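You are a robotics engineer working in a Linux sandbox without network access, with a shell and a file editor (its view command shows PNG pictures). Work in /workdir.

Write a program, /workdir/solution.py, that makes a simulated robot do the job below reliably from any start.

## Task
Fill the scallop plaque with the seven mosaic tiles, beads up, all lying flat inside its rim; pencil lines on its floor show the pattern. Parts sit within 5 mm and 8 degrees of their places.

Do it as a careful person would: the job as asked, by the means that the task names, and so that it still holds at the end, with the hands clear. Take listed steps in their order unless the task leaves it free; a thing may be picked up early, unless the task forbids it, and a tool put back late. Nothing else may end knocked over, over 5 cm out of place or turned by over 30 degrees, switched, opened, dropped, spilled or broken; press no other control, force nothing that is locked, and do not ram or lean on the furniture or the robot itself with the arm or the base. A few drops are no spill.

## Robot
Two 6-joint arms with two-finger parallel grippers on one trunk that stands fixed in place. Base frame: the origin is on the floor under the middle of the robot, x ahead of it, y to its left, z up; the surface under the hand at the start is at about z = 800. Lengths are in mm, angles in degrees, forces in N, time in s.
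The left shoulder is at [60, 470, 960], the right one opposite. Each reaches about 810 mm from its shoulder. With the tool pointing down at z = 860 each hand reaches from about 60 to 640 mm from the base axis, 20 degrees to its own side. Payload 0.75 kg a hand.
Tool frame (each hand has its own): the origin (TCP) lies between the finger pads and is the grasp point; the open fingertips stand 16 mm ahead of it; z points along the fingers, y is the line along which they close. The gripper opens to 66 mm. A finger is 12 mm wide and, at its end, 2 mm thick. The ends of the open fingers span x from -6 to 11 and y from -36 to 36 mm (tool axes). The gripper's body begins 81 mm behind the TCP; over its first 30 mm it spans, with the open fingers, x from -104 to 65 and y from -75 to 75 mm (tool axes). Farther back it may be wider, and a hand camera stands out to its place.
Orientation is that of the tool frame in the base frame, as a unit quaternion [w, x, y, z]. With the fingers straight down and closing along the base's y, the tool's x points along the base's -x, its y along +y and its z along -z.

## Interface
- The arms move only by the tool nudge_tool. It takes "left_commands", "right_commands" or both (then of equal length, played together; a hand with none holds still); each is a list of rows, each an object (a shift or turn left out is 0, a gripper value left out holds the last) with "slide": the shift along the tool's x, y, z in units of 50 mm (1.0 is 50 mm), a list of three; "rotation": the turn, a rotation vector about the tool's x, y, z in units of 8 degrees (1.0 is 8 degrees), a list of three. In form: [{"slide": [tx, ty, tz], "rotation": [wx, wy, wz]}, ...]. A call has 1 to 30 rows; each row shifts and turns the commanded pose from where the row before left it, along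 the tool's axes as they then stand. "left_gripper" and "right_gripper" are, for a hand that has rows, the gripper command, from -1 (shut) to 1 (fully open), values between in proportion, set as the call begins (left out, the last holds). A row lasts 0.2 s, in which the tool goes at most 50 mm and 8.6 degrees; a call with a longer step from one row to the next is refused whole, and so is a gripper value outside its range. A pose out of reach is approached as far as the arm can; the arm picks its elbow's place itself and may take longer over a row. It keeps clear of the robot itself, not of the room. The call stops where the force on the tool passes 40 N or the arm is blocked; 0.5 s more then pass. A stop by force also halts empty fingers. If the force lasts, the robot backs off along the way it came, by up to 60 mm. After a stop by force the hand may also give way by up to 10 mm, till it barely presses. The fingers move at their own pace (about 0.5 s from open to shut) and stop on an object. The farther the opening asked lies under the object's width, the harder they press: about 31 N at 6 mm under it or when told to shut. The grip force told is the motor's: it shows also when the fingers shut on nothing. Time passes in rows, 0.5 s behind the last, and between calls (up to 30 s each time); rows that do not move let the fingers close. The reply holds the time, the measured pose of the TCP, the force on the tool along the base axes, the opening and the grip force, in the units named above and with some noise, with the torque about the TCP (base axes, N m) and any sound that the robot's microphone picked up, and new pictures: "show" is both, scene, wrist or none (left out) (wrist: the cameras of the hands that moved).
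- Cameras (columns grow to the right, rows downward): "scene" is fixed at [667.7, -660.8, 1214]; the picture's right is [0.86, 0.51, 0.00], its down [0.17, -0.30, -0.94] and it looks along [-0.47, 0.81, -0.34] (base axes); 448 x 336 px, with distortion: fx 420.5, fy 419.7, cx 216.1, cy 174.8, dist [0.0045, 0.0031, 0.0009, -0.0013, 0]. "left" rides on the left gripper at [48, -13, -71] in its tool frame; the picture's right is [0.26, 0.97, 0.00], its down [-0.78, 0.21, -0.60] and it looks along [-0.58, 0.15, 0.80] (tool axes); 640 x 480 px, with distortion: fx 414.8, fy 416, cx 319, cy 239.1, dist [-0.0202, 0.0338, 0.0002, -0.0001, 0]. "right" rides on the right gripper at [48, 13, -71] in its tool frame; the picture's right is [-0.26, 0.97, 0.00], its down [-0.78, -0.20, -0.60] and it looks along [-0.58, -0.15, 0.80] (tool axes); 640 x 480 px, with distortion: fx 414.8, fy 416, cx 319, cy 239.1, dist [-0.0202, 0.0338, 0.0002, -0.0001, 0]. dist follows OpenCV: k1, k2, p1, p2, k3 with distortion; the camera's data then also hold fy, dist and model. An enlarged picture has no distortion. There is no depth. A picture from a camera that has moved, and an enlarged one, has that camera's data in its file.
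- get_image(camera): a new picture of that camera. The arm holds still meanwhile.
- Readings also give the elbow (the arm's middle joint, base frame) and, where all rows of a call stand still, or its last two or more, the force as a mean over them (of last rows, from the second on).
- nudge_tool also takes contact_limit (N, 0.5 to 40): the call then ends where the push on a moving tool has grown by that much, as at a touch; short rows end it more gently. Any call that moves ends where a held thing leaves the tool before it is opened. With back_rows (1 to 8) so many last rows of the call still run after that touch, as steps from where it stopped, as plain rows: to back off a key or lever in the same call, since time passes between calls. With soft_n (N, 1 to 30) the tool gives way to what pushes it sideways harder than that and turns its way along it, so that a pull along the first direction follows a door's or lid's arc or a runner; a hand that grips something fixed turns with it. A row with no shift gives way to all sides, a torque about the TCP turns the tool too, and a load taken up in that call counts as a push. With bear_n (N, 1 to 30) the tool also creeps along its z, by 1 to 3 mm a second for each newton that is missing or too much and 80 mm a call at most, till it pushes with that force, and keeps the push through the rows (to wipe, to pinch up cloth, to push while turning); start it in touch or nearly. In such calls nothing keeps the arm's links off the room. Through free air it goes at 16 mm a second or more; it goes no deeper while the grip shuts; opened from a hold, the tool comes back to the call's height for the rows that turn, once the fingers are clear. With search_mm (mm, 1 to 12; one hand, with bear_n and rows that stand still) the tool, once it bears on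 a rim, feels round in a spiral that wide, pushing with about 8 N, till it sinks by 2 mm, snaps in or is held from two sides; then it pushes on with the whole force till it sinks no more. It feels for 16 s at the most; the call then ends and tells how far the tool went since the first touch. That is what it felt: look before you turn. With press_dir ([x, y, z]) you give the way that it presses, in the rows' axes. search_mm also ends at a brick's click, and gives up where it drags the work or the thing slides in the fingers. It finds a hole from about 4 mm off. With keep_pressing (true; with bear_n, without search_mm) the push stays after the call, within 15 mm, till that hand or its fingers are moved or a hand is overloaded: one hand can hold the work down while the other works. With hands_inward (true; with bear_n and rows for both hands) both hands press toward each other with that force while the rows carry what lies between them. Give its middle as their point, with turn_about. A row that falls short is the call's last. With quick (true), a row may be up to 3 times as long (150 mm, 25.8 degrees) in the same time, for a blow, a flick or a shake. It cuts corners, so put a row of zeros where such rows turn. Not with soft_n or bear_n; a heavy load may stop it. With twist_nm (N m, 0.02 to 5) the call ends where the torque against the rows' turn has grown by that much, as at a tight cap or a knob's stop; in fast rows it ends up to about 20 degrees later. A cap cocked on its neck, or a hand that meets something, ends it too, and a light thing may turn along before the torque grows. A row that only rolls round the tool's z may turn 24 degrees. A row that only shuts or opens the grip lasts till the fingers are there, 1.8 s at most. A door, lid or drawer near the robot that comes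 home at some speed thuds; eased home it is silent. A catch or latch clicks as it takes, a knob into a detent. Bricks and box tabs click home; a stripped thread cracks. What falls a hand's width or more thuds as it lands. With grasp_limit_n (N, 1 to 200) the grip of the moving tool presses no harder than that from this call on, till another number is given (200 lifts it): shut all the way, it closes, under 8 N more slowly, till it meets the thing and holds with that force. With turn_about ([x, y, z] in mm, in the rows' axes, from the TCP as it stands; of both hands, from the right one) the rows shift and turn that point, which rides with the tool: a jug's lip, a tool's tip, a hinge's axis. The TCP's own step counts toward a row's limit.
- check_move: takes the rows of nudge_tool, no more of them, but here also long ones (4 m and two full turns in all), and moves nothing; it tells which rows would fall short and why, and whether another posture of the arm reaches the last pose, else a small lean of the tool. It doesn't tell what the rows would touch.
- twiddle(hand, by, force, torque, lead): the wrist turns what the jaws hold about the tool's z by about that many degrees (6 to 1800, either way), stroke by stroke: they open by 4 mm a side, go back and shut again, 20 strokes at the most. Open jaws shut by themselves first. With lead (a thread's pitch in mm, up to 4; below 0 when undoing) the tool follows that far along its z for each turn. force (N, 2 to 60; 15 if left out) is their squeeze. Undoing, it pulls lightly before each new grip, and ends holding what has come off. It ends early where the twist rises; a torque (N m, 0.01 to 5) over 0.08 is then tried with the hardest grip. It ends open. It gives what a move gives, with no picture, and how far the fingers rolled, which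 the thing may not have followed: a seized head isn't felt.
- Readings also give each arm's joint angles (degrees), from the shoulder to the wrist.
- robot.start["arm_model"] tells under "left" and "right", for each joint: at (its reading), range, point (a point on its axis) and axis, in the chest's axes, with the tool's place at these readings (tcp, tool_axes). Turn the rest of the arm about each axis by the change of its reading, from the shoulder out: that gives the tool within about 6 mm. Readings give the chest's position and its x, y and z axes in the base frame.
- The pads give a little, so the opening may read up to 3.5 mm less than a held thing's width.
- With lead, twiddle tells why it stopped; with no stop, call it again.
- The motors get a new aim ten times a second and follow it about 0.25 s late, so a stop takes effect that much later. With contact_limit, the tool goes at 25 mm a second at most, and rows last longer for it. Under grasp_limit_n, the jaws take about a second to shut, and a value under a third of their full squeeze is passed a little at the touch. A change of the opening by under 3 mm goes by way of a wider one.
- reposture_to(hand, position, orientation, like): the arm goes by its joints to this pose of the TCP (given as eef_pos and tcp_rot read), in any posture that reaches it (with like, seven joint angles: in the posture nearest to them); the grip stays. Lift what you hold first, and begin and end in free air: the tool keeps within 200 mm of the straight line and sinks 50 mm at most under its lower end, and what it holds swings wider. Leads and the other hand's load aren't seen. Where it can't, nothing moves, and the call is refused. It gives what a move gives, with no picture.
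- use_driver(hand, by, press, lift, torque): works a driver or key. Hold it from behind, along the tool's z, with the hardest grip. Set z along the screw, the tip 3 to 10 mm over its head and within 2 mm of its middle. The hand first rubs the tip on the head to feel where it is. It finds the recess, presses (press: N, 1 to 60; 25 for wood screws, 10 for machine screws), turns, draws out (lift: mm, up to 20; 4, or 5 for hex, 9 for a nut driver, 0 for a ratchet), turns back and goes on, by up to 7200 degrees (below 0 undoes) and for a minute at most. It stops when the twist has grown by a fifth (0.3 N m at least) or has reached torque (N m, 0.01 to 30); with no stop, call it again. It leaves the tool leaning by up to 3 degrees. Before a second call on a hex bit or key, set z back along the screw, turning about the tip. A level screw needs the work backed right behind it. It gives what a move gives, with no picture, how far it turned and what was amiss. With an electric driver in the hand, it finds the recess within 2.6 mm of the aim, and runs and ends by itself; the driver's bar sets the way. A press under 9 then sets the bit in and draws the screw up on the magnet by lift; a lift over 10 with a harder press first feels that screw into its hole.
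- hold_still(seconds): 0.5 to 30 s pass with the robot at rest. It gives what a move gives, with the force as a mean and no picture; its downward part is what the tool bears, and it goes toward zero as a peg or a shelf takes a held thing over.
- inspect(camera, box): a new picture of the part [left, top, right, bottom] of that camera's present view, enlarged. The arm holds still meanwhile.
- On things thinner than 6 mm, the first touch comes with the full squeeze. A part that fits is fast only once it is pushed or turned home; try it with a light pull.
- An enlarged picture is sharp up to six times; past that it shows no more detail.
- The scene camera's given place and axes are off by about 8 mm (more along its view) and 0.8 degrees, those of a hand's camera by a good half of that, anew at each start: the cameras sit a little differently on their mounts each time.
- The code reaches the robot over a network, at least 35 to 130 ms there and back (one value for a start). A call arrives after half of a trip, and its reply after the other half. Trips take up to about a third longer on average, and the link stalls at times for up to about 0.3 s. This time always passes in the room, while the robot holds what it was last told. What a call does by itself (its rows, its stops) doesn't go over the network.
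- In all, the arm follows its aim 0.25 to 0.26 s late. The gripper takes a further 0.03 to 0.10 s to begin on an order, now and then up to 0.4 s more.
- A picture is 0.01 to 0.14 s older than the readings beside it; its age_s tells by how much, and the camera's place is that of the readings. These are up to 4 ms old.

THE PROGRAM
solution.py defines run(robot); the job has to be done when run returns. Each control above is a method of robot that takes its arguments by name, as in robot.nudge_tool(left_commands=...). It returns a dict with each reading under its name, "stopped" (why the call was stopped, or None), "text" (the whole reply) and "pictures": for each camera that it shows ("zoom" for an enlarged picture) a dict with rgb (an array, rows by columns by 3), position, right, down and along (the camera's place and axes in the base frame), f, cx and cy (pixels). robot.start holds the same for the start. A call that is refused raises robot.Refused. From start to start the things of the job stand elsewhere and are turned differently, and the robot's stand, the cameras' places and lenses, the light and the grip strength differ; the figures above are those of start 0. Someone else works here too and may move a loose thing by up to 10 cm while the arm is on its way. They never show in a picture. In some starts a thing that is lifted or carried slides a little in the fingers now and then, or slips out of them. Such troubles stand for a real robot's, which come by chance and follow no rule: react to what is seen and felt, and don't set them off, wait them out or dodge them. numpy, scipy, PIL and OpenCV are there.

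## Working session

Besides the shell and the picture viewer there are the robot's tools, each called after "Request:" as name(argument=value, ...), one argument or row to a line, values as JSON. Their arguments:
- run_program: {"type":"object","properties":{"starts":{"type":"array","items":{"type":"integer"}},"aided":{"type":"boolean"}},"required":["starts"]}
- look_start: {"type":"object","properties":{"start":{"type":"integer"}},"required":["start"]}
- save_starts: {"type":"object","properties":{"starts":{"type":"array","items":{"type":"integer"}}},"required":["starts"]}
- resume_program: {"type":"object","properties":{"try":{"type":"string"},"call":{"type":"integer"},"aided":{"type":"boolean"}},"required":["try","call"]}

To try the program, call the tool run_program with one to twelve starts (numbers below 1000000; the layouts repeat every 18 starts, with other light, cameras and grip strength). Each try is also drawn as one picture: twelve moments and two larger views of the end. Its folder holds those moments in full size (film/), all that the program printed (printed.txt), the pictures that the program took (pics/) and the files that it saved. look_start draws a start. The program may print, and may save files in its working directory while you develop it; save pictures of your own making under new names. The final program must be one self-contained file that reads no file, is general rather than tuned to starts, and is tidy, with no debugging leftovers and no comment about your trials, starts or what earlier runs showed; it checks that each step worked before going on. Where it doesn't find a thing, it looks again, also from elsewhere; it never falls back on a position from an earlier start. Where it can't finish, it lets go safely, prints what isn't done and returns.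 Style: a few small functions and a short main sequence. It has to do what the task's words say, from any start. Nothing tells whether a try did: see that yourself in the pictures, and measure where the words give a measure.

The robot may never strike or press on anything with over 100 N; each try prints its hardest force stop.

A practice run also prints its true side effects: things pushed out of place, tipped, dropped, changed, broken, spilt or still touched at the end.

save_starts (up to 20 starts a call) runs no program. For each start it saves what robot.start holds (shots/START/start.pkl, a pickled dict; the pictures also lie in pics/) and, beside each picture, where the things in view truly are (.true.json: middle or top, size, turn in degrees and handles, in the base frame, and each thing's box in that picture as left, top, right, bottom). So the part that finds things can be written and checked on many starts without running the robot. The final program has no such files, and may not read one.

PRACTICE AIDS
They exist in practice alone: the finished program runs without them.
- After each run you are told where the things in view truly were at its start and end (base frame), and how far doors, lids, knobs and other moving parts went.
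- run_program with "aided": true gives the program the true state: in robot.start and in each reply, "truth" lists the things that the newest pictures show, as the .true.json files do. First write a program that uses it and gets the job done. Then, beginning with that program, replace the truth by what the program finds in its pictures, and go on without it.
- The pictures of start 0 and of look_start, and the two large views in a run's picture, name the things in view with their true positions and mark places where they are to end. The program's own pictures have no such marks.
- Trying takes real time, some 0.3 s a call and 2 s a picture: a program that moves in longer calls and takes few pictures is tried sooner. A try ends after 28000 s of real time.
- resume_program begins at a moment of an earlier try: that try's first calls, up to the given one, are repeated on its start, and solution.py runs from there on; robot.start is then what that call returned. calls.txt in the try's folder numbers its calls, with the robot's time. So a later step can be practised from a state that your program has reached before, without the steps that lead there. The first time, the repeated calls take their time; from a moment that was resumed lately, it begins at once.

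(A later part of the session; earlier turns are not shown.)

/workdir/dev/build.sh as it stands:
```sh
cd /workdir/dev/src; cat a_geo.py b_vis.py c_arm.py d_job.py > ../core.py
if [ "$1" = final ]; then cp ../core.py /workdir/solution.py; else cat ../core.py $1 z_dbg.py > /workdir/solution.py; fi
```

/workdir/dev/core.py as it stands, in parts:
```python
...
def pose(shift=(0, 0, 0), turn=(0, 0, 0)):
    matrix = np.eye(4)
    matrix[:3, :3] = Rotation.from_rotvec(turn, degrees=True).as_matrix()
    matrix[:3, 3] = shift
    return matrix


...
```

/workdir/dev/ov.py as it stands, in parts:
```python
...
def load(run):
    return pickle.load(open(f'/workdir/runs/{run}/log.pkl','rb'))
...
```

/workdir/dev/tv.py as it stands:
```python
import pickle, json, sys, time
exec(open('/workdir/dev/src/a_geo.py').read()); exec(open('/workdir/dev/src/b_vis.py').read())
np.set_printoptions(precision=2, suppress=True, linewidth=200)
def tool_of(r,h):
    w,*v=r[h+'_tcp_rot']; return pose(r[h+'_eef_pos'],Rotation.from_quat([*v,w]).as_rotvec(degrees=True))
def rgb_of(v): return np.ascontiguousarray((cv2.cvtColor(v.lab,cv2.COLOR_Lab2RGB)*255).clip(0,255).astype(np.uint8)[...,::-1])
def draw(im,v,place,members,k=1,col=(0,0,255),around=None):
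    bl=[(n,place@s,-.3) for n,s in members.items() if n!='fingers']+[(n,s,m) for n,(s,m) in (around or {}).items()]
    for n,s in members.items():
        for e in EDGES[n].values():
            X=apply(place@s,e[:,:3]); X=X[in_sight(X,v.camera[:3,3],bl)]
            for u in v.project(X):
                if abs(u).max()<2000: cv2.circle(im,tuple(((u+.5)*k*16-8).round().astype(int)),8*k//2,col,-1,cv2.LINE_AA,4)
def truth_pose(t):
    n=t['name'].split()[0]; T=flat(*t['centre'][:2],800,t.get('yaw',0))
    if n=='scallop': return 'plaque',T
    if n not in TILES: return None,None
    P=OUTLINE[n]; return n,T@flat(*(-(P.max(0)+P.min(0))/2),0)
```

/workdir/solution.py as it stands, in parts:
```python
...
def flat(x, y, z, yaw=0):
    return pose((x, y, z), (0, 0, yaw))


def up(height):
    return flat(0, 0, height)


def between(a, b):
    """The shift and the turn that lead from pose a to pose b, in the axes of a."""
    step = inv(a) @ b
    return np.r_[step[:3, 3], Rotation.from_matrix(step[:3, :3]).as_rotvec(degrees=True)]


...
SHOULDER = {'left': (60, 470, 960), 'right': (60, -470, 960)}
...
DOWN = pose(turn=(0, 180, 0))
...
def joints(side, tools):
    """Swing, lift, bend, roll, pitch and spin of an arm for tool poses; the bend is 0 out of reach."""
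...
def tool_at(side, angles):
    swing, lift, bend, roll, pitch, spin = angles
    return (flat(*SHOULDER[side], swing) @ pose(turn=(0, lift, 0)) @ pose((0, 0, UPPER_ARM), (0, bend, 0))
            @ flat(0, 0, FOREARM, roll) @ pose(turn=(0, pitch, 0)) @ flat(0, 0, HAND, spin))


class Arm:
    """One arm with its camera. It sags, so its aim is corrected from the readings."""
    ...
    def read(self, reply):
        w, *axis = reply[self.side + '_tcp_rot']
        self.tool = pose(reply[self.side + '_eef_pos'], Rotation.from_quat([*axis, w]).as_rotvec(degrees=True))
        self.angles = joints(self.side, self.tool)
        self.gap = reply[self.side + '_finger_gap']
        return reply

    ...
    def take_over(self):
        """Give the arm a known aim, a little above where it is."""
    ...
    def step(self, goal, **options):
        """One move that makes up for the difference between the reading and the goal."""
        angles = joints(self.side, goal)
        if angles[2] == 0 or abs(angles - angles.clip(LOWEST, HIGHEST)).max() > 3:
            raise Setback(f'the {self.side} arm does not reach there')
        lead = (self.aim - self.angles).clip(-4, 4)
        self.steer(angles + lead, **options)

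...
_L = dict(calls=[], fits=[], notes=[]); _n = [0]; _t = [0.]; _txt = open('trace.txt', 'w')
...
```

```bash
cd /workdir/dev; cat js.py | head -60; python3 -c "
import pickle
L=pickle.load(open('../runs/010_start9/log.pkl','rb'))
k=list(L['views'])[12]; print(L['views'][k][0][0])
for c in L['calls'][80:84]: print(c)
"; cat ../runs/010_start9/calls.txt | sed -n 78,100p
```

```text
from tv import *
exec(open('/workdir/dev/core.py').read())
def seq(run,side):
    L=pickle.load(open(f'/workdir/runs/{run}/log.pkl','rb')); out=[]; cmd=None
    for i,(name,k,r) in enumerate(L['calls']):
        if name=='reposture_to' and k['hand']==side:
            w,*v=k['orientation']; cmd=pose(k['position'],Rotation.from_quat([*v,w]).as_rotvec(degrees=True))
        elif name=='nudge_tool' and side+'_commands' in k:
            for row in k[side+'_commands']: cmd=cmd@pose(np.array(row.get('slide',(0,0,0)))*50,np.array(row.get('rotation',(0,0,0)))*8)
        else: continue
        out.append((i+1,r['t'],joints(side,cmd),joints(side,tool_of(r,side)),r[side+'_contact_force'],r[side+'_wrist_torque']))
    return [np.array(x) for x in zip(*out)]
if __name__=='__main__':
    rows=[]
    for run,side in [a.split(':') for a in sys.argv[1:]]:
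        n,t,A,Q,F,T=seq(run,side); ims=[]
        for j in range(6):
            im=np.full((400,320,3),255,np.uint8); dq=np.diff(Q[:,j]); lead=(A-Q)[1:,j]; sc=60 if j==1 else 90 if j==2 else 180; c=-1.5 if j==1 else 0
            for g in np.arange(-4,4,.5): y=int(200-(g-c)*sc); cv2.line(im,(0,y),(320,y),(0,0,0) if g==0 else (210,210,210))
            cv2.line(im,(160,0),(160,400),(210,210,210))
            for d,l,q in zip(dq,lead,Q[1:]):
                x=np.arcsinh(d*5)*28; cv2.circle(im,(int(160+np.clip(x,-155,155)),int(200-(l-c)*sc)),2,(int(np.clip(q[2]*2.2,0,255)),0,int(255-np.clip(q[2]*2.2,0,255))),-1)
            cv2.putText(im,f'{run} {side} {j}',(3,15),0,.5,(0,0,0)); ims.append(im)
        rows.append(np.hstack(ims))
    cv2.imwrite('v.png',np.vstack(rows))
{'position': array([321.4,   1.2, 999.3]), 'right': array([-0.2569,  0.9665,  0.0015]), 'down': array([0.7678, 0.2031, 0.6077]), 'along': array([ 0.5869,  0.1573, -0.7942]), 'f': 414.8, 'cx': 319.0, 'cy': 239.1, 'fy': 416.0, 'dist': array([-0.0202,  0.0338,  0.0002, -0.0001,  0.    ]), 'model': 'radial', 'age_s': 0.03, 'tag': (49, 'left')}
('nudge_tool', {'left_commands': [{'slide': [-0.01197012843430059, -0.0053746186150152656, 0.0004734700242397594], 'rotation': [0.026136458997374466, 0.04410494070416568, -0.0004617431120115056]}]}, {'stopped': None, 'text': "t: 96.1\nleft_eef_pos: [268.5, 134.6, 855.9]\nleft_tcp_rot: [-0.001, 0.926, 0.377, -0.025]\nleft_contact_force: [2.2, -2.2, 3.4]\nleft_wrist_torque: [0.16, 0.15, -0.02]\nleft_finger_gap: 16.6\nleft_grasp_force: 32.8\nleft_joint angles: [56.7, 18.2, 0.0, 106.5, 3.3, 56.0, -80.8]\nleft_elbow: [142.9, 343.9, 1226.1]\nright_eef_pos: [328.7, -471.8, 1053.7]\nright_tcp_rot: [0.023, 0.003, 1.0, 0.0]\nright_contact_force: [3.4, 0.5, -0.5]\nright_wrist_torque: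 [-0.04, -0.04, -0.01]\nright_finger_gap: 65.5\nright_grasp_force: 0.1\nright_joint angles: [-0.3, -18.8, 0.0, 110.7, 0.0, 85.5, -0.1]\nright_elbow: [19.9, -469.9, 1262.9]\nleft joints allow a turn about the tool's z of: [90.0, -250.0]\nchest position: [0.0, -0.1, 959.8]\nchest axes: [[1.0, 0.0, 0.0], [0.0, 1.0, 0.0], [0.0, 0.0, 1.0]]", 't': 96.1, 'left_eef_pos': [268.5, 134.6, 855.9], 'left_tcp_rot': [-0.001, 0.926, 0.377, -0.025], 'left_contact_force': [2.2, -2.2, 3.4], 'left_wrist_torque': [0.16, 0.15, -0.02], 'left_finger_gap': 16.6, 'left_grasp_force': 32.8, 'left_joint angles': [56.7, 18.2, 0.0, 106.5, 3.3, 56.0, -80.8], 'left_elbow': [142.9, 343.9, 1226.1], 'right_eef_pos': [328.7, -471.8, 1053.7], 'right_tcp_rot': [0.023, 0.003, 1.0, 0.0], 'right_contact_force': [3.4, 0.5, -0.5], 'right_wrist_torque': [-0.04, -0.04, -0.01], 'right_finger_gap': 65.5, 'right_grasp_force': 0.1, 'right_joint angles': [-0.3, -18.8, 0.0, 110.7, 0.0, 85.5, -0.1], 'right_elbow': [19.9, -469.9, 1262.9], "left joints allow a turn about the tool's z of": [90.0, -250.0], 'chest position': [0.0, -0.1, 959.8], 'chest axes': [[1.0, 0.0, 0.0], [0.0, 1.0, 0.0], [0.0, 0.0, 1.0]]})
('nudge_tool', {'left_commands': [{'slide': [-0.04806590185467997, 0.0013251840022698502, -0.018032153193871636], 'rotation': [0.027360662106785817, -0.03279046637863071, 0.013587272611036993]}]}, {'stopped': None, 'text': "t: 96.8\nleft_eef_pos: [266.7, 134.6, 855.5]\nleft_tcp_rot: [-0.004, 0.925, 0.378, -0.025]\nleft_contact_force: [-1.6, 4.1, 1.2]\nleft_wrist_torque: [-0.22, -0.12, 0.01]\nleft_finger_gap: 16.6\nleft_grasp_force: 33.1\nleft_joint angles: [57.0, 18.3, 0.0, 106.5, 3.3, 56.3, -80.5]\nleft_elbow: [142.1, 344.2, 1226.1]\nright_eef_pos: [328.7, -471.8, 1053.7]\nright_tcp_rot: [0.023, 0.003, 1.0, 0.0]\nright_contact_force: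 [2.7, 0.5, -0.2]\nright_wrist_torque: [-0.04, -0.04, -0.05]\nright_finger_gap: 65.5\nright_grasp_force: 0.1\nright_joint angles: [-0.3, -18.8, 0.0, 110.7, 0.0, 85.5, -0.1]\nright_elbow: [19.9, -469.9, 1262.9]\nleft joints allow a turn about the tool's z of: [90.0, -250.0]\nchest position: [0.0, -0.1, 959.8]\nchest axes: [[1.0, 0.0, 0.0], [0.0, 1.0, 0.0], [0.0, 0.0, 1.0]]", 't': 96.8, 'left_eef_pos': [266.7, 134.6, 855.5], 'left_tcp_rot': [-0.004, 0.925, 0.378, -0.025], 'left_contact_force': [-1.6, 4.1, 1.2], 'left_wrist_torque': [-0.22, -0.12, 0.01], 'left_finger_gap': 16.6, 'left_grasp_force': 33.1, 'left_joint angles': [57.0, 18.3, 0.0, 106.5, 3.3, 56.3, -80.5], 'left_elbow': [142.1, 344.2, 1226.1], 'right_eef_pos': [328.7, -471.8, 1053.7], 'right_tcp_rot': [0.023, 0.003, 1.0, 0.0], 'right_contact_force': [2.7, 0.5, -0.2], 'right_wrist_torque': [-0.04, -0.04, -0.05], 'right_finger_gap': 65.5, 'right_grasp_force': 0.1, 'right_joint angles': [-0.3, -18.8, 0.0, 110.7, 0.0, 85.5, -0.1], 'right_elbow': [19.9, -469.9, 1262.9], "left joints allow a turn about the tool's z of": [90.0, -250.0], 'chest position': [0.0, -0.1, 959.8], 'chest axes': [[1.0, 0.0, 0.0], [0.0, 1.0, 0.0], [0.0, 0.0, 1.0]]})
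('get_image', {'camera': 'left'}, {'stopped': None, 'text': 'taken', 'taken': ''})
('nudge_tool', {'left_commands': [{'slide': [-0.0010047143957245908, 0.03760233182141547, -0.027245002812117038], 'rotation': [-0.03935195052906163, 0.017341420379303987, 0.036916707469358406]}]}, {'stopped': None, 'text': "t: 97.8\nleft_eef_pos: [266.3, 135.4, 855.2]\nleft_tcp_rot: [-0.007, 0.926, 0.377, -0.025]\nleft_contact_force: [-4.7, 7.0, 0.5]\nleft_wrist_torque: [-0.17, -0.08, 0.02]\nleft_finger_gap: 16.6\nleft_grasp_force: 33.3\nleft_joint angles: [57.0, 18.4, 0.0, 106.5, 3.1, 56.5, -80.5]\nleft_elbow: [142.0, 342.9, 1225.9]\nright_eef_pos: [328.7, -471.8, 1053.7]\nright_tcp_rot: [0.023, 0.003, 1.0, 0.0]\nright_contact_force: [2.9, 0.1, -0.3]\nright_wrist_torque: [-0.01, 0.02, -0.05]\nright_finger_gap: 65.5\nright_grasp_force: 0.0\nright_joint angles: [-0.3, -18.8, 0.0, 110.7, 0.0, 85.5, -0.1]\nright_elbow: [19.9, -469.9, 1262.9]\nleft joints allow a turn about the tool's z of: [90.0, -250.0]\nchest position: [0.0, -0.1, 959.8]\nchest axes: [[1.0, 0.0, 0.0], [0.0, 1.0, 0.0], [0.0, 0.0, 1.0]]", 't': 97.8, 'left_eef_pos': [266.3, 135.4, 855.2], 'left_tcp_rot': [-0.007, 0.926, 0.377, -0.025], 'left_contact_force': [-4.7, 7.0, 0.5], 'left_wrist_torque': [-0.17, -0.08, 0.02], 'left_finger_gap': 16.6, 'left_grasp_force': 33.3, 'left_joint angles': [57.0, 18.4, 0.0, 106.5, 3.1, 56.5, -80.5], 'left_elbow': [142.0, 342.9, 1225.9], 'right_eef_pos': [328.7, -471.8, 1053.7], 'right_tcp_rot': [0.023, 0.003, 1.0, 0.0], 'right_contact_force': [2.9, 0.1, -0.3], 'right_wrist_torque': [-0.01, 0.02, -0.05], 'right_finger_gap': 65.5, 'right_grasp_force': 0.0, 'right_joint angles': [-0.3, -18.8, 0.0, 110.7, 0.0, 85.5, -0.1], 'right_elbow': [19.9, -469.9, 1262.9], "left joints allow a turn about the tool's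 z of": [90.0, -250.0], 'chest position': [0.0, -0.1, 959.8], 'chest axes': [[1.0, 0.0, 0.0], [0.0, 1.0, 0.0], [0.0, 0.0, 1.0]]})
78 94.3 s nudge_tool
79 94.3 s get_image
80 95.2 s nudge_tool
81 96.1 s nudge_tool
82 96.8 s nudge_tool
83 96.8 s get_image
84 97.8 s nudge_tool
85 98.5 s nudge_tool
86 99.2 s nudge_tool
87 99.3 s get_image
88 100.4 s nudge_tool
89 100.4 s get_image
90 101.4 s nudge_tool
91 102.1 s nudge_tool
92 102.9 s nudge_tool
93 103.0 s get_image
94 103.9 s nudge_tool
95 104.6 s nudge_tool
96 105.4 s nudge_tool
97 105.4 s get_image
98 106.3 s nudge_tool
99 107.1 s nudge_tool
100 107.8 s nudge_tool
```

```bash
cd /workdir/dev; cat > src/x_id.py <<'EOF'
def run(robot):
    seed = int(abs(robot.start['left_contact_force'][0]*100 + robot.start['right_contact_force'][1]*1000 + robot.start['pictures']['left']['f']*10))
    rng = np.random.default_rng(seed)
    arms = {s: Arm(robot, s) for s in SHOULDER}
    for a in arms.values(): a.take_over()
    arms['right'].step(flat(330, -470, 1040) @ DOWN)
    rec = _L['rec'] = []
    def both(tag, aims, n=1, rest=3):
        k = {}
        for s, a in arms.items():
            path = [tool_at(s, q) for q in np.linspace(a.aim, aims[s], n + 1)]
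            k[s + '_commands'] = [{'slide': (d[:3] / 50).tolist(), 'rotation': (d[3:] / 8).tolist()} for d in (between(p, q) for p, q in zip(path, path[1:]))] + [{}] * rest
            a.aim = np.array(aims[s])
        r = robot.nudge_tool(**k)
        for a in arms.values(): a.read(r)
        rec.append((tag, {s: a.aim.copy() for s, a in arms.items()}, {k: v for k, v in r.items() if k not in ('pictures', 'text')}))
    def shift(tag, d, n=1, rest=3):
        both(tag, {s: joints(s, flat(*d) @ tool_at(s, a.aim)) for s, a in arms.items()}, n, rest)
    reach = dict(left=rng.uniform(300, 430), right=rng.uniform(430, 570))
    for s, a in arms.items():
        sg = 1 if s == 'left' else -1
        a.step(flat(*SHOULDER[s][:2], 990, -sg * 25) @ flat(reach[s], 0, 0, rng.uniform(-60, 60)) @ DOWN, rest=2)
    shift('down', (0, 0, -40), 3)
    for i in range(20): shift('desc', (0, 0, -1.5))
    base = {s: a.aim.copy() for s, a in arms.items()}
    for s in base: base[s] += (0, -.5, -.3, 0, 0, 0)
    both('mid', base)
    for i in range(30):
        both('wrist', {s: base[s] + np.r_[0, 0, 0, rng.uniform(-.8, .8, 3)] for s in arms})
    both('mid', base)
    for d in (.02, .035, .05, .08):
        for i in range(5): shift('slow%g' % d, (0, 0, -d * 20), 20)
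    for i in range(12): shift('desc0', (0, 0, -1.5), rest=0); both('settle', {s: a.aim for s, a in arms.items()}, 1, 2)
    for i in range(8): shift('up', (0, 0, 6))
    for i in range(12): shift('desc5', (0, 0, -4), 5)
    base = {s: a.aim.copy() for s, a in arms.items()}
    for j, amp in ((0, .8), (2, 1.5)):
        for i in range(24):
            both('j%d' % j, {s: base[s] + np.eye(6)[j] * amp * (abs((i + 9) % 12 - 6) - 3) / 3 for s in arms})
    for i in range(12):
        for s, a in arms.items():
            goal = up(-1.5) @ tool_at(s, a.aim)
            *axis, w = Rotation.from_matrix(goal[:3, :3]).as_quat().tolist()
            a.aim = joints(s, goal)
            robot.reposture_to(hand=s, position=goal[:3, 3].tolist(), orientation=[w, *axis])
        both('repo', {s: a.aim for s, a in arms.items()}, 1, 2)
EOF
sh build.sh x_id.py; tail -5 ../solution.py
```

```text
    t0 = time.time()
    try: _run(_Robot(robot))
    except Exception: traceback.print_exc(); note(traceback.format_exc())
    print('calls', _n[0], 'robot s', _t[0], 'real s', round(time.time() - t0), 'cpu', round(time.process_time()))
    pickle.dump(_L, open('log.pkl', 'wb'))
```

Request:
run_program(
  starts=[0,9,3],
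)

```text
start 0: the program ran to its end; ended at 359 s after 206 calls; force stops 0; side effects: none; picture: runs/011_start0/film.png
truly, at the start (base frame, mm): scallop plaque middle [423.0, 157.0, 811.0], turned 7.0 degrees; yellow mosaic tile middle [404.0, 8.0, 812.0], turned 39.0 degrees; teal mosaic tile middle [312.0, -146.0, 812.0], turned -21.0 degrees; pink mosaic tile middle [536.0, 437.0, 812.0], turned 65.0 degrees; blue mosaic tile middle [412.0, 355.0, 812.0], turned -22.0 degrees; purple mosaic tile middle [444.0, -137.0, 812.0], turned -1.0 degrees; green mosaic tile middle [313.0, 304.0, 812.0], turned 2.0 degrees; orange mosaic tile middle [389.0, 439.0, 812.0], turned 1.0 degrees; cream chipboard tag middle [655.0, 300.0, 801.0], turned -94.0 degrees; dark tag with a powdered star middle [655.0, 395.0, 801.0], turned -81.0 degrees
truly, at the end (base frame, mm): scallop plaque middle [423.0, 157.0, 811.0], turned 7.0 degrees; yellow mosaic tile middle [404.0, 8.0, 812.0], turned 39.0 degrees; teal mosaic tile middle [312.0, -146.0, 812.0], turned -21.0 degrees; pink mosaic tile middle [536.0, 437.0, 812.0], turned 65.0 degrees; blue mosaic tile middle [412.0, 355.0, 812.0], turned -22.0 degrees; purple mosaic tile middle [444.0, -137.0, 812.0], turned -1.0 degrees; green mosaic tile middle [313.0, 304.0, 812.0], turned 2.0 degrees; orange mosaic tile middle [389.0, 439.0, 812.0], turned 1.0 degrees; white bowl of pearls middle [660.0, -454.0, 828.0], turned -90.0 degrees; pearl middle [671.0, -445.0, 828.0], turned 116.0 degrees; silver filigree bead middle [684.0, -441.0, 832.0], turned 87.0 degrees; pearl middle [672.0, -458.0, 827.0], turned 90.0 degrees; silver filigree bead middle [682.0, -462.0, 827.0], turned 103.0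 degrees; pearl middle [695.0, -457.0, 827.0], turned 148.0 degrees; cream chipboard tag middle [655.0, 300.0, 801.0], turned -94.0 degrees; pale pink flower middle [748.0, -165.0, 827.0], turned -90.0 degrees
calls 206 robot s 358.8 real s 371 cpu 2

start 9: the program ran to its end; ended at 341 s after 206 calls; force stops 0; side effects: none; picture: runs/011_start9/film.png
truly, at the start (base frame, mm): scallop plaque middle [317.0, 143.0, 811.0], turned -80.0 degrees; yellow mosaic tile middle [409.0, -68.0, 812.0], turned 124.0 degrees; teal mosaic tile middle [351.0, -162.0, 812.0], turned 101.0 degrees; pink mosaic tile middle [243.0, 331.0, 812.0], turned -121.0 degrees; blue mosaic tile middle [472.0, 119.0, 812.0], turned 99.0 degrees; purple mosaic tile middle [268.0, -18.0, 812.0], turned 65.0 degrees; green mosaic tile middle [352.0, 392.0, 812.0], turned 74.0 degrees; orange mosaic tile middle [466.0, 245.0, 812.0], turned 9.0 degrees; printed sheet of ice creams middle [662.0, -33.0, 801.0], its own corners [[613.0, 9.0, 800.0], [611.0, -71.0, 800.0], [711.0, -74.0, 800.0], [713.0, 6.0, 800.0]], 100% lying open; cream chipboard tag middle [605.0, 250.0, 801.0], turned -94.0 degrees; pale pink flower middle [698.0, -215.0, 827.0], turned -90.0 degrees; periwinkle daisy middle [743.0, -100.0, 818.0], turned -61.0 degrees; mint daisy middle [746.0, -72.0, 813.0], turned -61.0 degrees
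truly, at the end (base frame, mm): scallop plaque middle [317.0, 143.0, 811.0], turned -80.0 degrees; yellow mosaic tile middle [409.0, -68.0, 812.0], turned 124.0 degrees; teal mosaic tile middle [351.0, -162.0, 812.0], turned 101.0 degrees; pink mosaic tile middle [243.0, 331.0, 812.0], turned -121.0 degrees; blue mosaic tile middle [472.0, 119.0, 812.0], turned 99.0 degrees; purple mosaic tile middle [268.0, -18.0, 812.0], turned 65.0 degrees; green mosaic tile middle [352.0, 392.0, 812.0], turned 74.0 degrees; orange mosaic tile middle [466.0, 245.0, 812.0], turned 9.0 degrees; pale pink flower middle [698.0, -215.0, 827.0], turned -90.0 degrees; violet flower on the panel middle [728.0, -232.0, 828.0], turned -90.0 degrees; cream chipboard tag middle [605.0, 250.0, 801.0], turned -94.0 degrees; dark tag with a powdered star middle [605.0, 345.0, 801.0], turned -81.0 degrees; big blue lace flower middle [749.0, -277.0, 833.0], turned -90.0 degrees; collage panel middle [765.0, -274.0, 826.0], turned -90.0 degrees; glass craft mat middle [730.0, -379.0, 802.0], turned -91.0 degrees; periwinkle daisy middle [743.0, -100.0, 818.0], turned -61.0 degrees
calls 206 robot s 341.4 real s 363 cpu 2

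start 3: the program ran to its end; ended at 353 s after 206 calls; force stops 0; side effects: none; picture: runs/011_start3/film.png
truly, at the start (base frame, mm): scallop plaque middle [473.0, 83.0, 811.0], turned -91.0 degrees; yellow mosaic tile middle [420.0, -61.0, 812.0], turned 11.0 degrees; teal mosaic tile middle [426.0, -262.0, 812.0], turned 147.0 degrees; pink mosaic tile middle [558.0, 252.0, 812.0], turned -74.0 degrees; blue mosaic tile middle [595.0, 41.0, 812.0], turned -92.0 degrees; purple mosaic tile middle [534.0, -234.0, 812.0], turned 137.0 degrees; green mosaic tile middle [415.0, 255.0, 812.0], turned 176.0 degrees; orange mosaic tile middle [548.0, 339.0, 812.0], turned 114.0 degrees; cream chipboard tag middle [755.0, 200.0, 801.0], turned -94.0 degrees; dark tag with a powdered star middle [755.0, 295.0, 801.0], turned -81.0 degrees
truly, at the end (base frame, mm): scallop plaque middle [473.0, 83.0, 811.0], turned -91.0 degrees; yellow mosaic tile middle [420.0, -61.0, 812.0], turned 11.0 degrees; teal mosaic tile middle [426.0, -262.0, 812.0], turned 147.0 degrees; pink mosaic tile middle [558.0, 252.0, 812.0], turned -74.0 degrees; blue mosaic tile middle [595.0, 41.0, 812.0], turned -92.0 degrees; purple mosaic tile middle [534.0, -234.0, 812.0], turned 137.0 degrees; green mosaic tile middle [415.0, 255.0, 812.0], turned 176.0 degrees; orange mosaic tile middle [548.0, 339.0, 812.0], turned 114.0 degrees; dark tag with a powdered star middle [755.0, 295.0, 801.0], turned -81.0 degrees; cream chipboard tag middle [755.0, 200.0, 801.0], turned -94.0 degrees; printed sheet of ice creams middle [812.0, -83.0, 801.0], its own corners [[763.0, -41.0, 800.0], [761.0, -121.0, 800.0], [861.0, -124.0, 800.0], [863.0, -44.0, 800.0]],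 100% lying open; collage panel middle [915.0, -324.0, 826.0], turned -90.0 degrees
calls 206 robot s 352.6 real s 344 cpu 2
```

```bash
cd /workdir/dev; cat > id1.py <<'EOF'
import pickle,sys
exec(open('/workdir/dev/core.py').read())
np.set_printoptions(precision=2,suppress=True,linewidth=200)
def tool_of(r,s):
    w,*v=r[s+'_tcp_rot']; return pose(r[s+'_eef_pos'],Rotation.from_quat([*v,w]).as_rotvec(degrees=True))
def q_of(r,s):
    sg=-1 if s=='left' else 1
    a=r[s+'_joint angles']; return np.array([sg*a[0],a[1]+11.31,a[3]-11.31,sg*a[4],a[5],sg*a[6]])
def jac(s,q):
    T=tool_at(s,q); J=[]
    for j in range(6):
        U=tool_at(s,q+np.eye(6)[j]*.01); J.append(np.r_[(U[:3,3]-T[:3,3])/1000,Rotation.from_matrix(U[:3,:3]@T[:3,:3].T).as_rotvec()]/np.radians(.01))
    return np.array(J).T
def rec(run,s):
    out=[]
    for tag,aims,r in pickle.load(open(f'/workdir/runs/{run}/log.pkl','rb'))['rec']:
        T=tool_of(r,s); q=(joints(s,T)+q_of(r,s))/2; tau=-jac(s,q).T@np.r_[r[s+'_contact_force'],r[s+'_wrist_torque']]
        out.append((tag,aims[s],q,T,tau,joints(s,T)-q_of(r,s)))
    return out
if __name__=='__main__':
    R=rec(sys.argv[1],sys.argv[2]); tags=sys.argv[3:]
    print(R[0][2], R[0][5])
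    for (tag,a,q,T,tau,_),prev in zip(R[1:],R):
        if tag in tags or not tags:
            print('%-9s'%tag,'lead',a-q,'dq',q-prev[2],'err',T[:3,3]-tool_at(sys.argv[2],a)[:3,3],'tau',tau)
EOF
python3 id1.py 011_start0 left desc mid slow0.02 slow0.035 slow0.05 slow0.08 repo
```

```text
[-25.28  12.4   97.79   0.16  69.16 -40.49] [ 0.04 -0.03 -0.01 -0.07  0.13  0.02]
desc      lead [ 0.25 -0.21  0.12 -0.12 -0.08  0.27] dq [-0.01  0.18  0.32  0.03 -0.55 -0.02] err [-0.27 -1.08 -0.61] tau [ 0.01  1.07  1.1   0.12 -0.03  0.03]
desc      lead [ 0.23 -0.12  0.1  -0.08 -0.2   0.24] dq [ 0.02  0.01  0.2  -0.03 -0.16  0.03] err [-0.87 -0.78 -0.21] tau [ 0.03  0.85  0.91  0.13 -0.06  0.06]
desc      lead [ 0.25 -0.12  0.09 -0.12 -0.14  0.26] dq [-0.01  0.1   0.19  0.03 -0.34 -0.03] err [-0.57 -0.88 -0.21] tau [-0.26  1.02  0.9  -0.05 -0.09  0.04]
desc      lead [ 0.21 -0.19  0.15 -0.08 -0.23  0.22] dq [ 0.03  0.18  0.12 -0.03 -0.2   0.05] err [-0.57 -0.68 -0.31] tau [-0.    1.33  1.13  0.04 -0.16  0.02]
desc      lead [ 0.24 -0.19  0.17 -0.08 -0.25  0.24] dq [-0.02  0.1   0.16  0.   -0.26 -0.02] err [-0.57 -0.98 -0.01] tau [0.11 1.27 1.6  0.08 0.2  0.02]
desc      lead [ 0.16 -0.21  0.22 -0.08 -0.23  0.22] dq [ 0.08  0.13  0.13 -0.   -0.31  0.03] err [-0.27 -0.78 -0.21] tau [ 0.2   0.89  0.93  0.19 -0.03  0.01]
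desc      lead [ 0.19 -0.18  0.2  -0.12 -0.19  0.26] dq [-0.03  0.08  0.19  0.03 -0.32 -0.04] err [-0.17 -0.98 -0.01] tau [ 0.16  1.24  1.24  0.18 -0.01  0.07]
desc      lead [ 0.16 -0.24  0.05 -0.12 -0.04  0.17] dq [ 0.03  0.16  0.32 -0.   -0.43  0.08] err [-0.27 -0.48 -0.91] tau [0.04 1.11 1.33 0.13 0.09 0.04]
desc      lead [ 0.16 -0.15  0.18 -0.12 -0.2   0.17] dq [ 0.    0.03  0.04  0.   -0.12 -0.  ] err [-0.27 -0.48 -0.11] tau [-0.03  1.    1.15 -0.02  0.08  0.01]
desc      lead [ 0.15 -0.17  0.21 -0.12 -0.21  0.16] dq [ 0.01  0.13  0.15  0.   -0.28  0.01] err [ 0.03 -0.48 -0.01] tau [-0.07  0.9   0.87  0.03 -0.06  0.04]
desc      lead [ 0.14 -0.13  0.17 -0.08 -0.3   0.15] dq [ 0.    0.08  0.21 -0.03 -0.19  0.02] err [-0.57 -0.38  0.09] tau [ 0.22  1.18  1.13  0.16 -0.04  0.04]
desc      lead [ 0.15 -0.1   0.2  -0.12 -0.26  0.17] dq [-0.01  0.09  0.14  0.03 -0.32 -0.03] err [-0.37 -0.38  0.29] tau [ 0.12  1.24  1.06  0.1  -0.12  0.01]
desc      lead [ 0.15 -0.1   0.19 -0.12 -0.26  0.17] dq [ 0.    0.12  0.17  0.   -0.29  0.  ] err [-0.27 -0.38  0.29] tau [ 0.36  1.2   1.08  0.24 -0.09  0.01]
desc      lead [ 0.13 -0.1   0.19 -0.12 -0.25  0.15] dq [ 0.02  0.12  0.17 -0.   -0.29  0.02] err [-0.07 -0.18  0.29] tau [-0.25  1.25  1.4  -0.12  0.09 -0.  ]
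desc      lead [ 0.14 -0.18  0.24 -0.12 -0.23  0.15] dq [-0.01  0.19  0.11  0.   -0.3  -0.01] err [ 0.13 -0.38  0.09] tau [0.09 1.   1.22 0.07 0.1  0.03]
desc      lead [ 0.08 -0.24  0.3  -0.12 -0.24  0.14] dq [ 0.06  0.18  0.1   0.   -0.28  0.01] err [ 0.43 -0.38  0.19] tau [ 0.29  1.22  1.18  0.18 -0.02  0.03]
desc      lead [ 0.08 -0.13  0.26 -0.12 -0.3   0.15] dq [-0.01  0.01  0.21  0.   -0.22 -0.01] err [ 0.03 -0.28  0.49] tau [ 0.1   1.17  1.19  0.07 -0.04  0.04]
desc      lead [ 0.06 -0.12  0.24 -0.12 -0.29  0.13] dq [ 0.02  0.11  0.18 -0.   -0.29  0.02] err [ 0.13 -0.08  0.49] tau [-0.21  1.33  1.12 -0.11 -0.13  0.03]
desc      lead [ 0.06 -0.29  0.29 -0.13 -0.35  0.14] dq [ 0.    0.3   0.11  0.02 -0.22 -0.01] err [ 0.23  0.02 -0.31] tau [ 0.03  0.96  0.65  0.02 -0.22 -0.  ]
desc      lead [ 0.09 -0.36  0.27 -0.12 -0.13  0.16] dq [-0.02  0.2   0.18 -0.02 -0.5  -0.02] err [ 0.73 -0.68 -0.71] tau [0.23 1.36 1.47 0.14 0.08 0.02]
mid       lead [ 0.09 -0.87 -0.03 -0.12 -0.07  0.11] dq [ 0.    0.    0.01  0.   -0.06  0.05] err [-1.09  0.17 -5.31] tau [ 0.45  0.07 -0.03  0.23 -0.26  0.03]
mid       lead [-0.11 -0.87 -0.04  0.46  0.3  -0.27] dq [ 0.06  0.   -0.01 -0.    0.    0.01] err [-0.29 -0.73 -5.41] tau [0.02 0.39 0.37 0.14 0.17 0.08]
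slow0.02  lead [-0.14 -0.81 -0.11  0.46  0.2  -0.24] dq [ 0.03 -0.03  0.11 -0.    0.02 -0.03] err [-0.59 -0.23 -5.21] tau [ 0.43  0.24  0.03  0.28 -0.03  0.05]
slow0.02  lead [-0.15 -0.81 -0.04  0.39  0.06 -0.24] dq [ 0.01  0.04 -0.03  0.07  0.07 -0.  ] err [-0.69  0.07 -5.01] tau [-0.09  0.08  0.12  0.04  0.07  0.03]
slow0.02  lead [-0.21 -0.77 -0.02  0.39 -0.01 -0.25] dq [ 0.06 -0.01  0.02 -0.   -0.01  0.01] err [-0.79  0.27 -4.71] tau [0.17 0.09 0.16 0.11 0.13 0.02]
slow0.02  lead [-0.21 -0.72 -0.    0.39 -0.08 -0.25] dq [ 0.   -0.02  0.02 -0.   -0.01  0.  ] err [-0.99  0.37 -4.31] tau [-0.09  0.05 -0.1   0.05 -0.03  0.05]
slow0.02  lead [-0.22 -0.68  0.03  0.39 -0.14 -0.31] dq [ 0.01  0.    0.01 -0.   -0.01  0.06] err [-0.99  0.47 -4.01] tau [0.1  0.07 0.07 0.08 0.01 0.01]
slow0.035 lead [-0.23 -0.62  0.1   0.39 -0.27 -0.31] dq [ 0.01 -0.    0.   -0.   -0.    0.01] err [-0.99  0.57 -3.31] tau [-0.14 -0.04 -0.14 -0.04 -0.07  0.01]
slow0.035 lead [-0.23 -0.56  0.17  0.39 -0.4  -0.31] dq [0. 0. 0. 0. 0. 0.] err [-0.99  0.57 -2.61] tau [-0.27 -0.07  0.15 -0.1   0.14  0.01]
slow0.035 lead [-0.23 -0.5   0.24  0.39 -0.58 -0.32] dq [ 0.01 -0.    0.   -0.    0.05  0.01] err [-0.99  0.67 -1.91] tau [-0.06 -0.1  -0.26  0.03 -0.13  0.04]
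slow0.035 lead [-0.23 -0.44  0.32  0.39 -0.72 -0.32] dq [0. 0. 0. 0. 0. 0.] err [-0.99  0.67 -1.21] tau [-0.09  0.1   0.2   0.02  0.1   0.06]
slow0.035 lead [-0.23 -0.44  0.38  0.39 -0.84 -0.32] dq [ 0.    0.05  0.01 -0.   -0.01  0.  ] err [-0.99  0.67 -0.61] tau [-0.17  0.   -0.1   0.03 -0.05  0.07]
slow0.05  lead [-0.23 -0.35  0.49  0.39 -1.03 -0.32] dq [0. 0. 0. 0. 0. 0.] err [-0.99  0.67  0.39] tau [ 0.15  0.29  0.55  0.06  0.22 -0.01]
slow0.05  lead [-0.24 -0.26  0.59  0.39 -1.22 -0.33] dq [ 0.01 -0.    0.   -0.   -0.    0.01] err [-0.99  0.77  1.39] tau [ 0.07 -0.19 -0.11  0.09  0.04  0.03]
slow0.05  lead [-0.24 -0.18  0.69  0.39 -1.41 -0.33] dq [0. 0. 0. 0. 0. 0.] err [-0.99  0.77  2.39] tau [0.04 0.05 0.16 0.04 0.08 0.01]
slow0.05  lead [-0.24 -0.09  0.79  0.39 -1.59 -0.33] dq [0. 0. 0. 0. 0. 0.] err [-0.99  0.77  3.39] tau [ 0.06 -0.11 -0.16  0.05 -0.05  0.02]
slow0.05  lead [-0.24 -0.    0.89  0.39 -1.78 -0.33] dq [0. 0. 0. 0. 0. 0.] err [-0.99  0.77  4.39] tau [-0.22 -0.02 -0.1  -0.11 -0.04 -0.  ]
slow0.08  lead [-0.25  0.08  1.02  0.39 -1.94 -0.35] dq [ 0.01  0.06  0.04 -0.   -0.15  0.01] err [-0.59  0.77  5.39] tau [-0.14  0.41  0.82 -0.07  0.18  0.  ]
slow0.08  lead [-0.24  0.2   1.08  0.36 -1.97 -0.31] dq [-0.02  0.02  0.1   0.03 -0.27 -0.03] err [-0.39  0.67  6.29] tau [ 0.01  0.43  0.21 -0.02 -0.27 -0.01]
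slow0.08  lead [-0.24  0.36  1.01  0.38 -1.93 -0.33] dq [ 0.01 -0.01  0.22 -0.02 -0.34  0.02] err [-0.49  0.67  6.89] tau [-0.04  0.67  1.13 -0.02  0.25  0.  ]
slow0.08  lead [-0.23  0.46  0.93  0.36 -1.73 -0.32] dq [-0.01  0.05  0.24  0.01 -0.51 -0.01] err [-0.29  0.57  7.29] tau [ 0.02  0.98  0.62  0.05 -0.25 -0.01]
slow0.08  lead [-0.23  0.48  0.84  0.36 -1.66 -0.31] dq [-0.    0.12  0.25 -0.   -0.37 -0.  ] err [-0.39  0.57  7.09] tau [-0.1   0.69  0.31 -0.05 -0.3   0.  ]
repo      lead [-0.06 -0.23  0.03  0.09 -0.06 -0.15] dq [-0.01  0.22  0.96  0.03 -1.68 -0.03] err [-0.32  0.39 -0.99] tau [-0.1   0.54  0.25 -0.02 -0.14  0.02]
repo      lead [-0.01 -0.22  0.06  0.03 -0.24 -0.07] dq [-0.05  0.14  0.09  0.06 -0.1  -0.08] err [-0.92  0.39 -0.79] tau [-0.16  0.82  0.43 -0.06 -0.21  0.  ]
repo      lead [-0.03 -0.24  0.16  0.07 -0.36 -0.11] dq [ 0.02  0.18  0.04 -0.04 -0.16  0.04] err [-0.62  0.29 -0.69] tau [-0.1   0.74  0.37 -0.07 -0.25 -0.03]
repo      lead [-0.03 -0.26  0.09  0.07 -0.27 -0.12] dq [ 0.    0.18  0.19 -0.   -0.37  0.  ] err [-0.72  0.39 -0.99] tau [ 0.13  1.33  1.37  0.01  0.13 -0.02]
repo      lead [-0.04 -0.2   0.11  0.08 -0.35 -0.18] dq [ 0.    0.1   0.11 -0.   -0.21  0.06] err [-0.82  0.49 -0.59] tau [-0.14  1.07  0.81 -0.05 -0.11  0.02]
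repo      lead [-0.04 -0.34  0.18  0.11 -0.38 -0.2 ] dq [ 0.    0.3   0.05 -0.04 -0.25  0.02] err [-0.62  0.19 -0.89] tau [0.07 0.93 1.04 0.06 0.09 0.02]
repo      lead [-0.02 -0.29  0.23  0.05 -0.46 -0.14] dq [-0.02  0.11  0.07  0.06 -0.2  -0.06] err [-0.92  0.39 -0.79] tau [ 0.09  0.91  0.39  0.03 -0.32 -0.02]
repo      lead [-0.03 -0.25  0.07  0.08 -0.26 -0.17] dq [ 0.01  0.12  0.28 -0.02 -0.47  0.03] err [-0.82  0.39 -1.19] tau [-0.05  1.01  1.03  0.02  0.04  0.01]
repo      lead [-0.06 -0.26  0.11  0.12 -0.39 -0.22] dq [ 0.03  0.18  0.08 -0.04 -0.16  0.05] err [-0.92  0.59 -0.89] tau [ 0.13  0.74  0.29  0.06 -0.3   0.01]
repo      lead [-0.04 -0.19  0.1   0.08 -0.41 -0.18] dq [-0.03  0.09  0.13  0.04 -0.26 -0.05] err [-0.92  0.49 -0.49] tau [-0.01  0.95  0.78 -0.02 -0.07 -0.03]
repo      lead [-0.04 -0.26  0.13  0.08 -0.31 -0.13] dq [ 0.01  0.24  0.08  0.   -0.37 -0.05] err [-0.52  0.39 -0.99] tau [ 0.17  1.11  1.04  0.06  0.01 -0.02]
repo      lead [-0.04 -0.17  0.17  0.08 -0.45 -0.18] dq [-0.    0.07  0.08 -0.   -0.15  0.05] err [-0.62  0.39  0.01] tau [-0.19  1.22  0.99 -0.05 -0.04  0.02]
```

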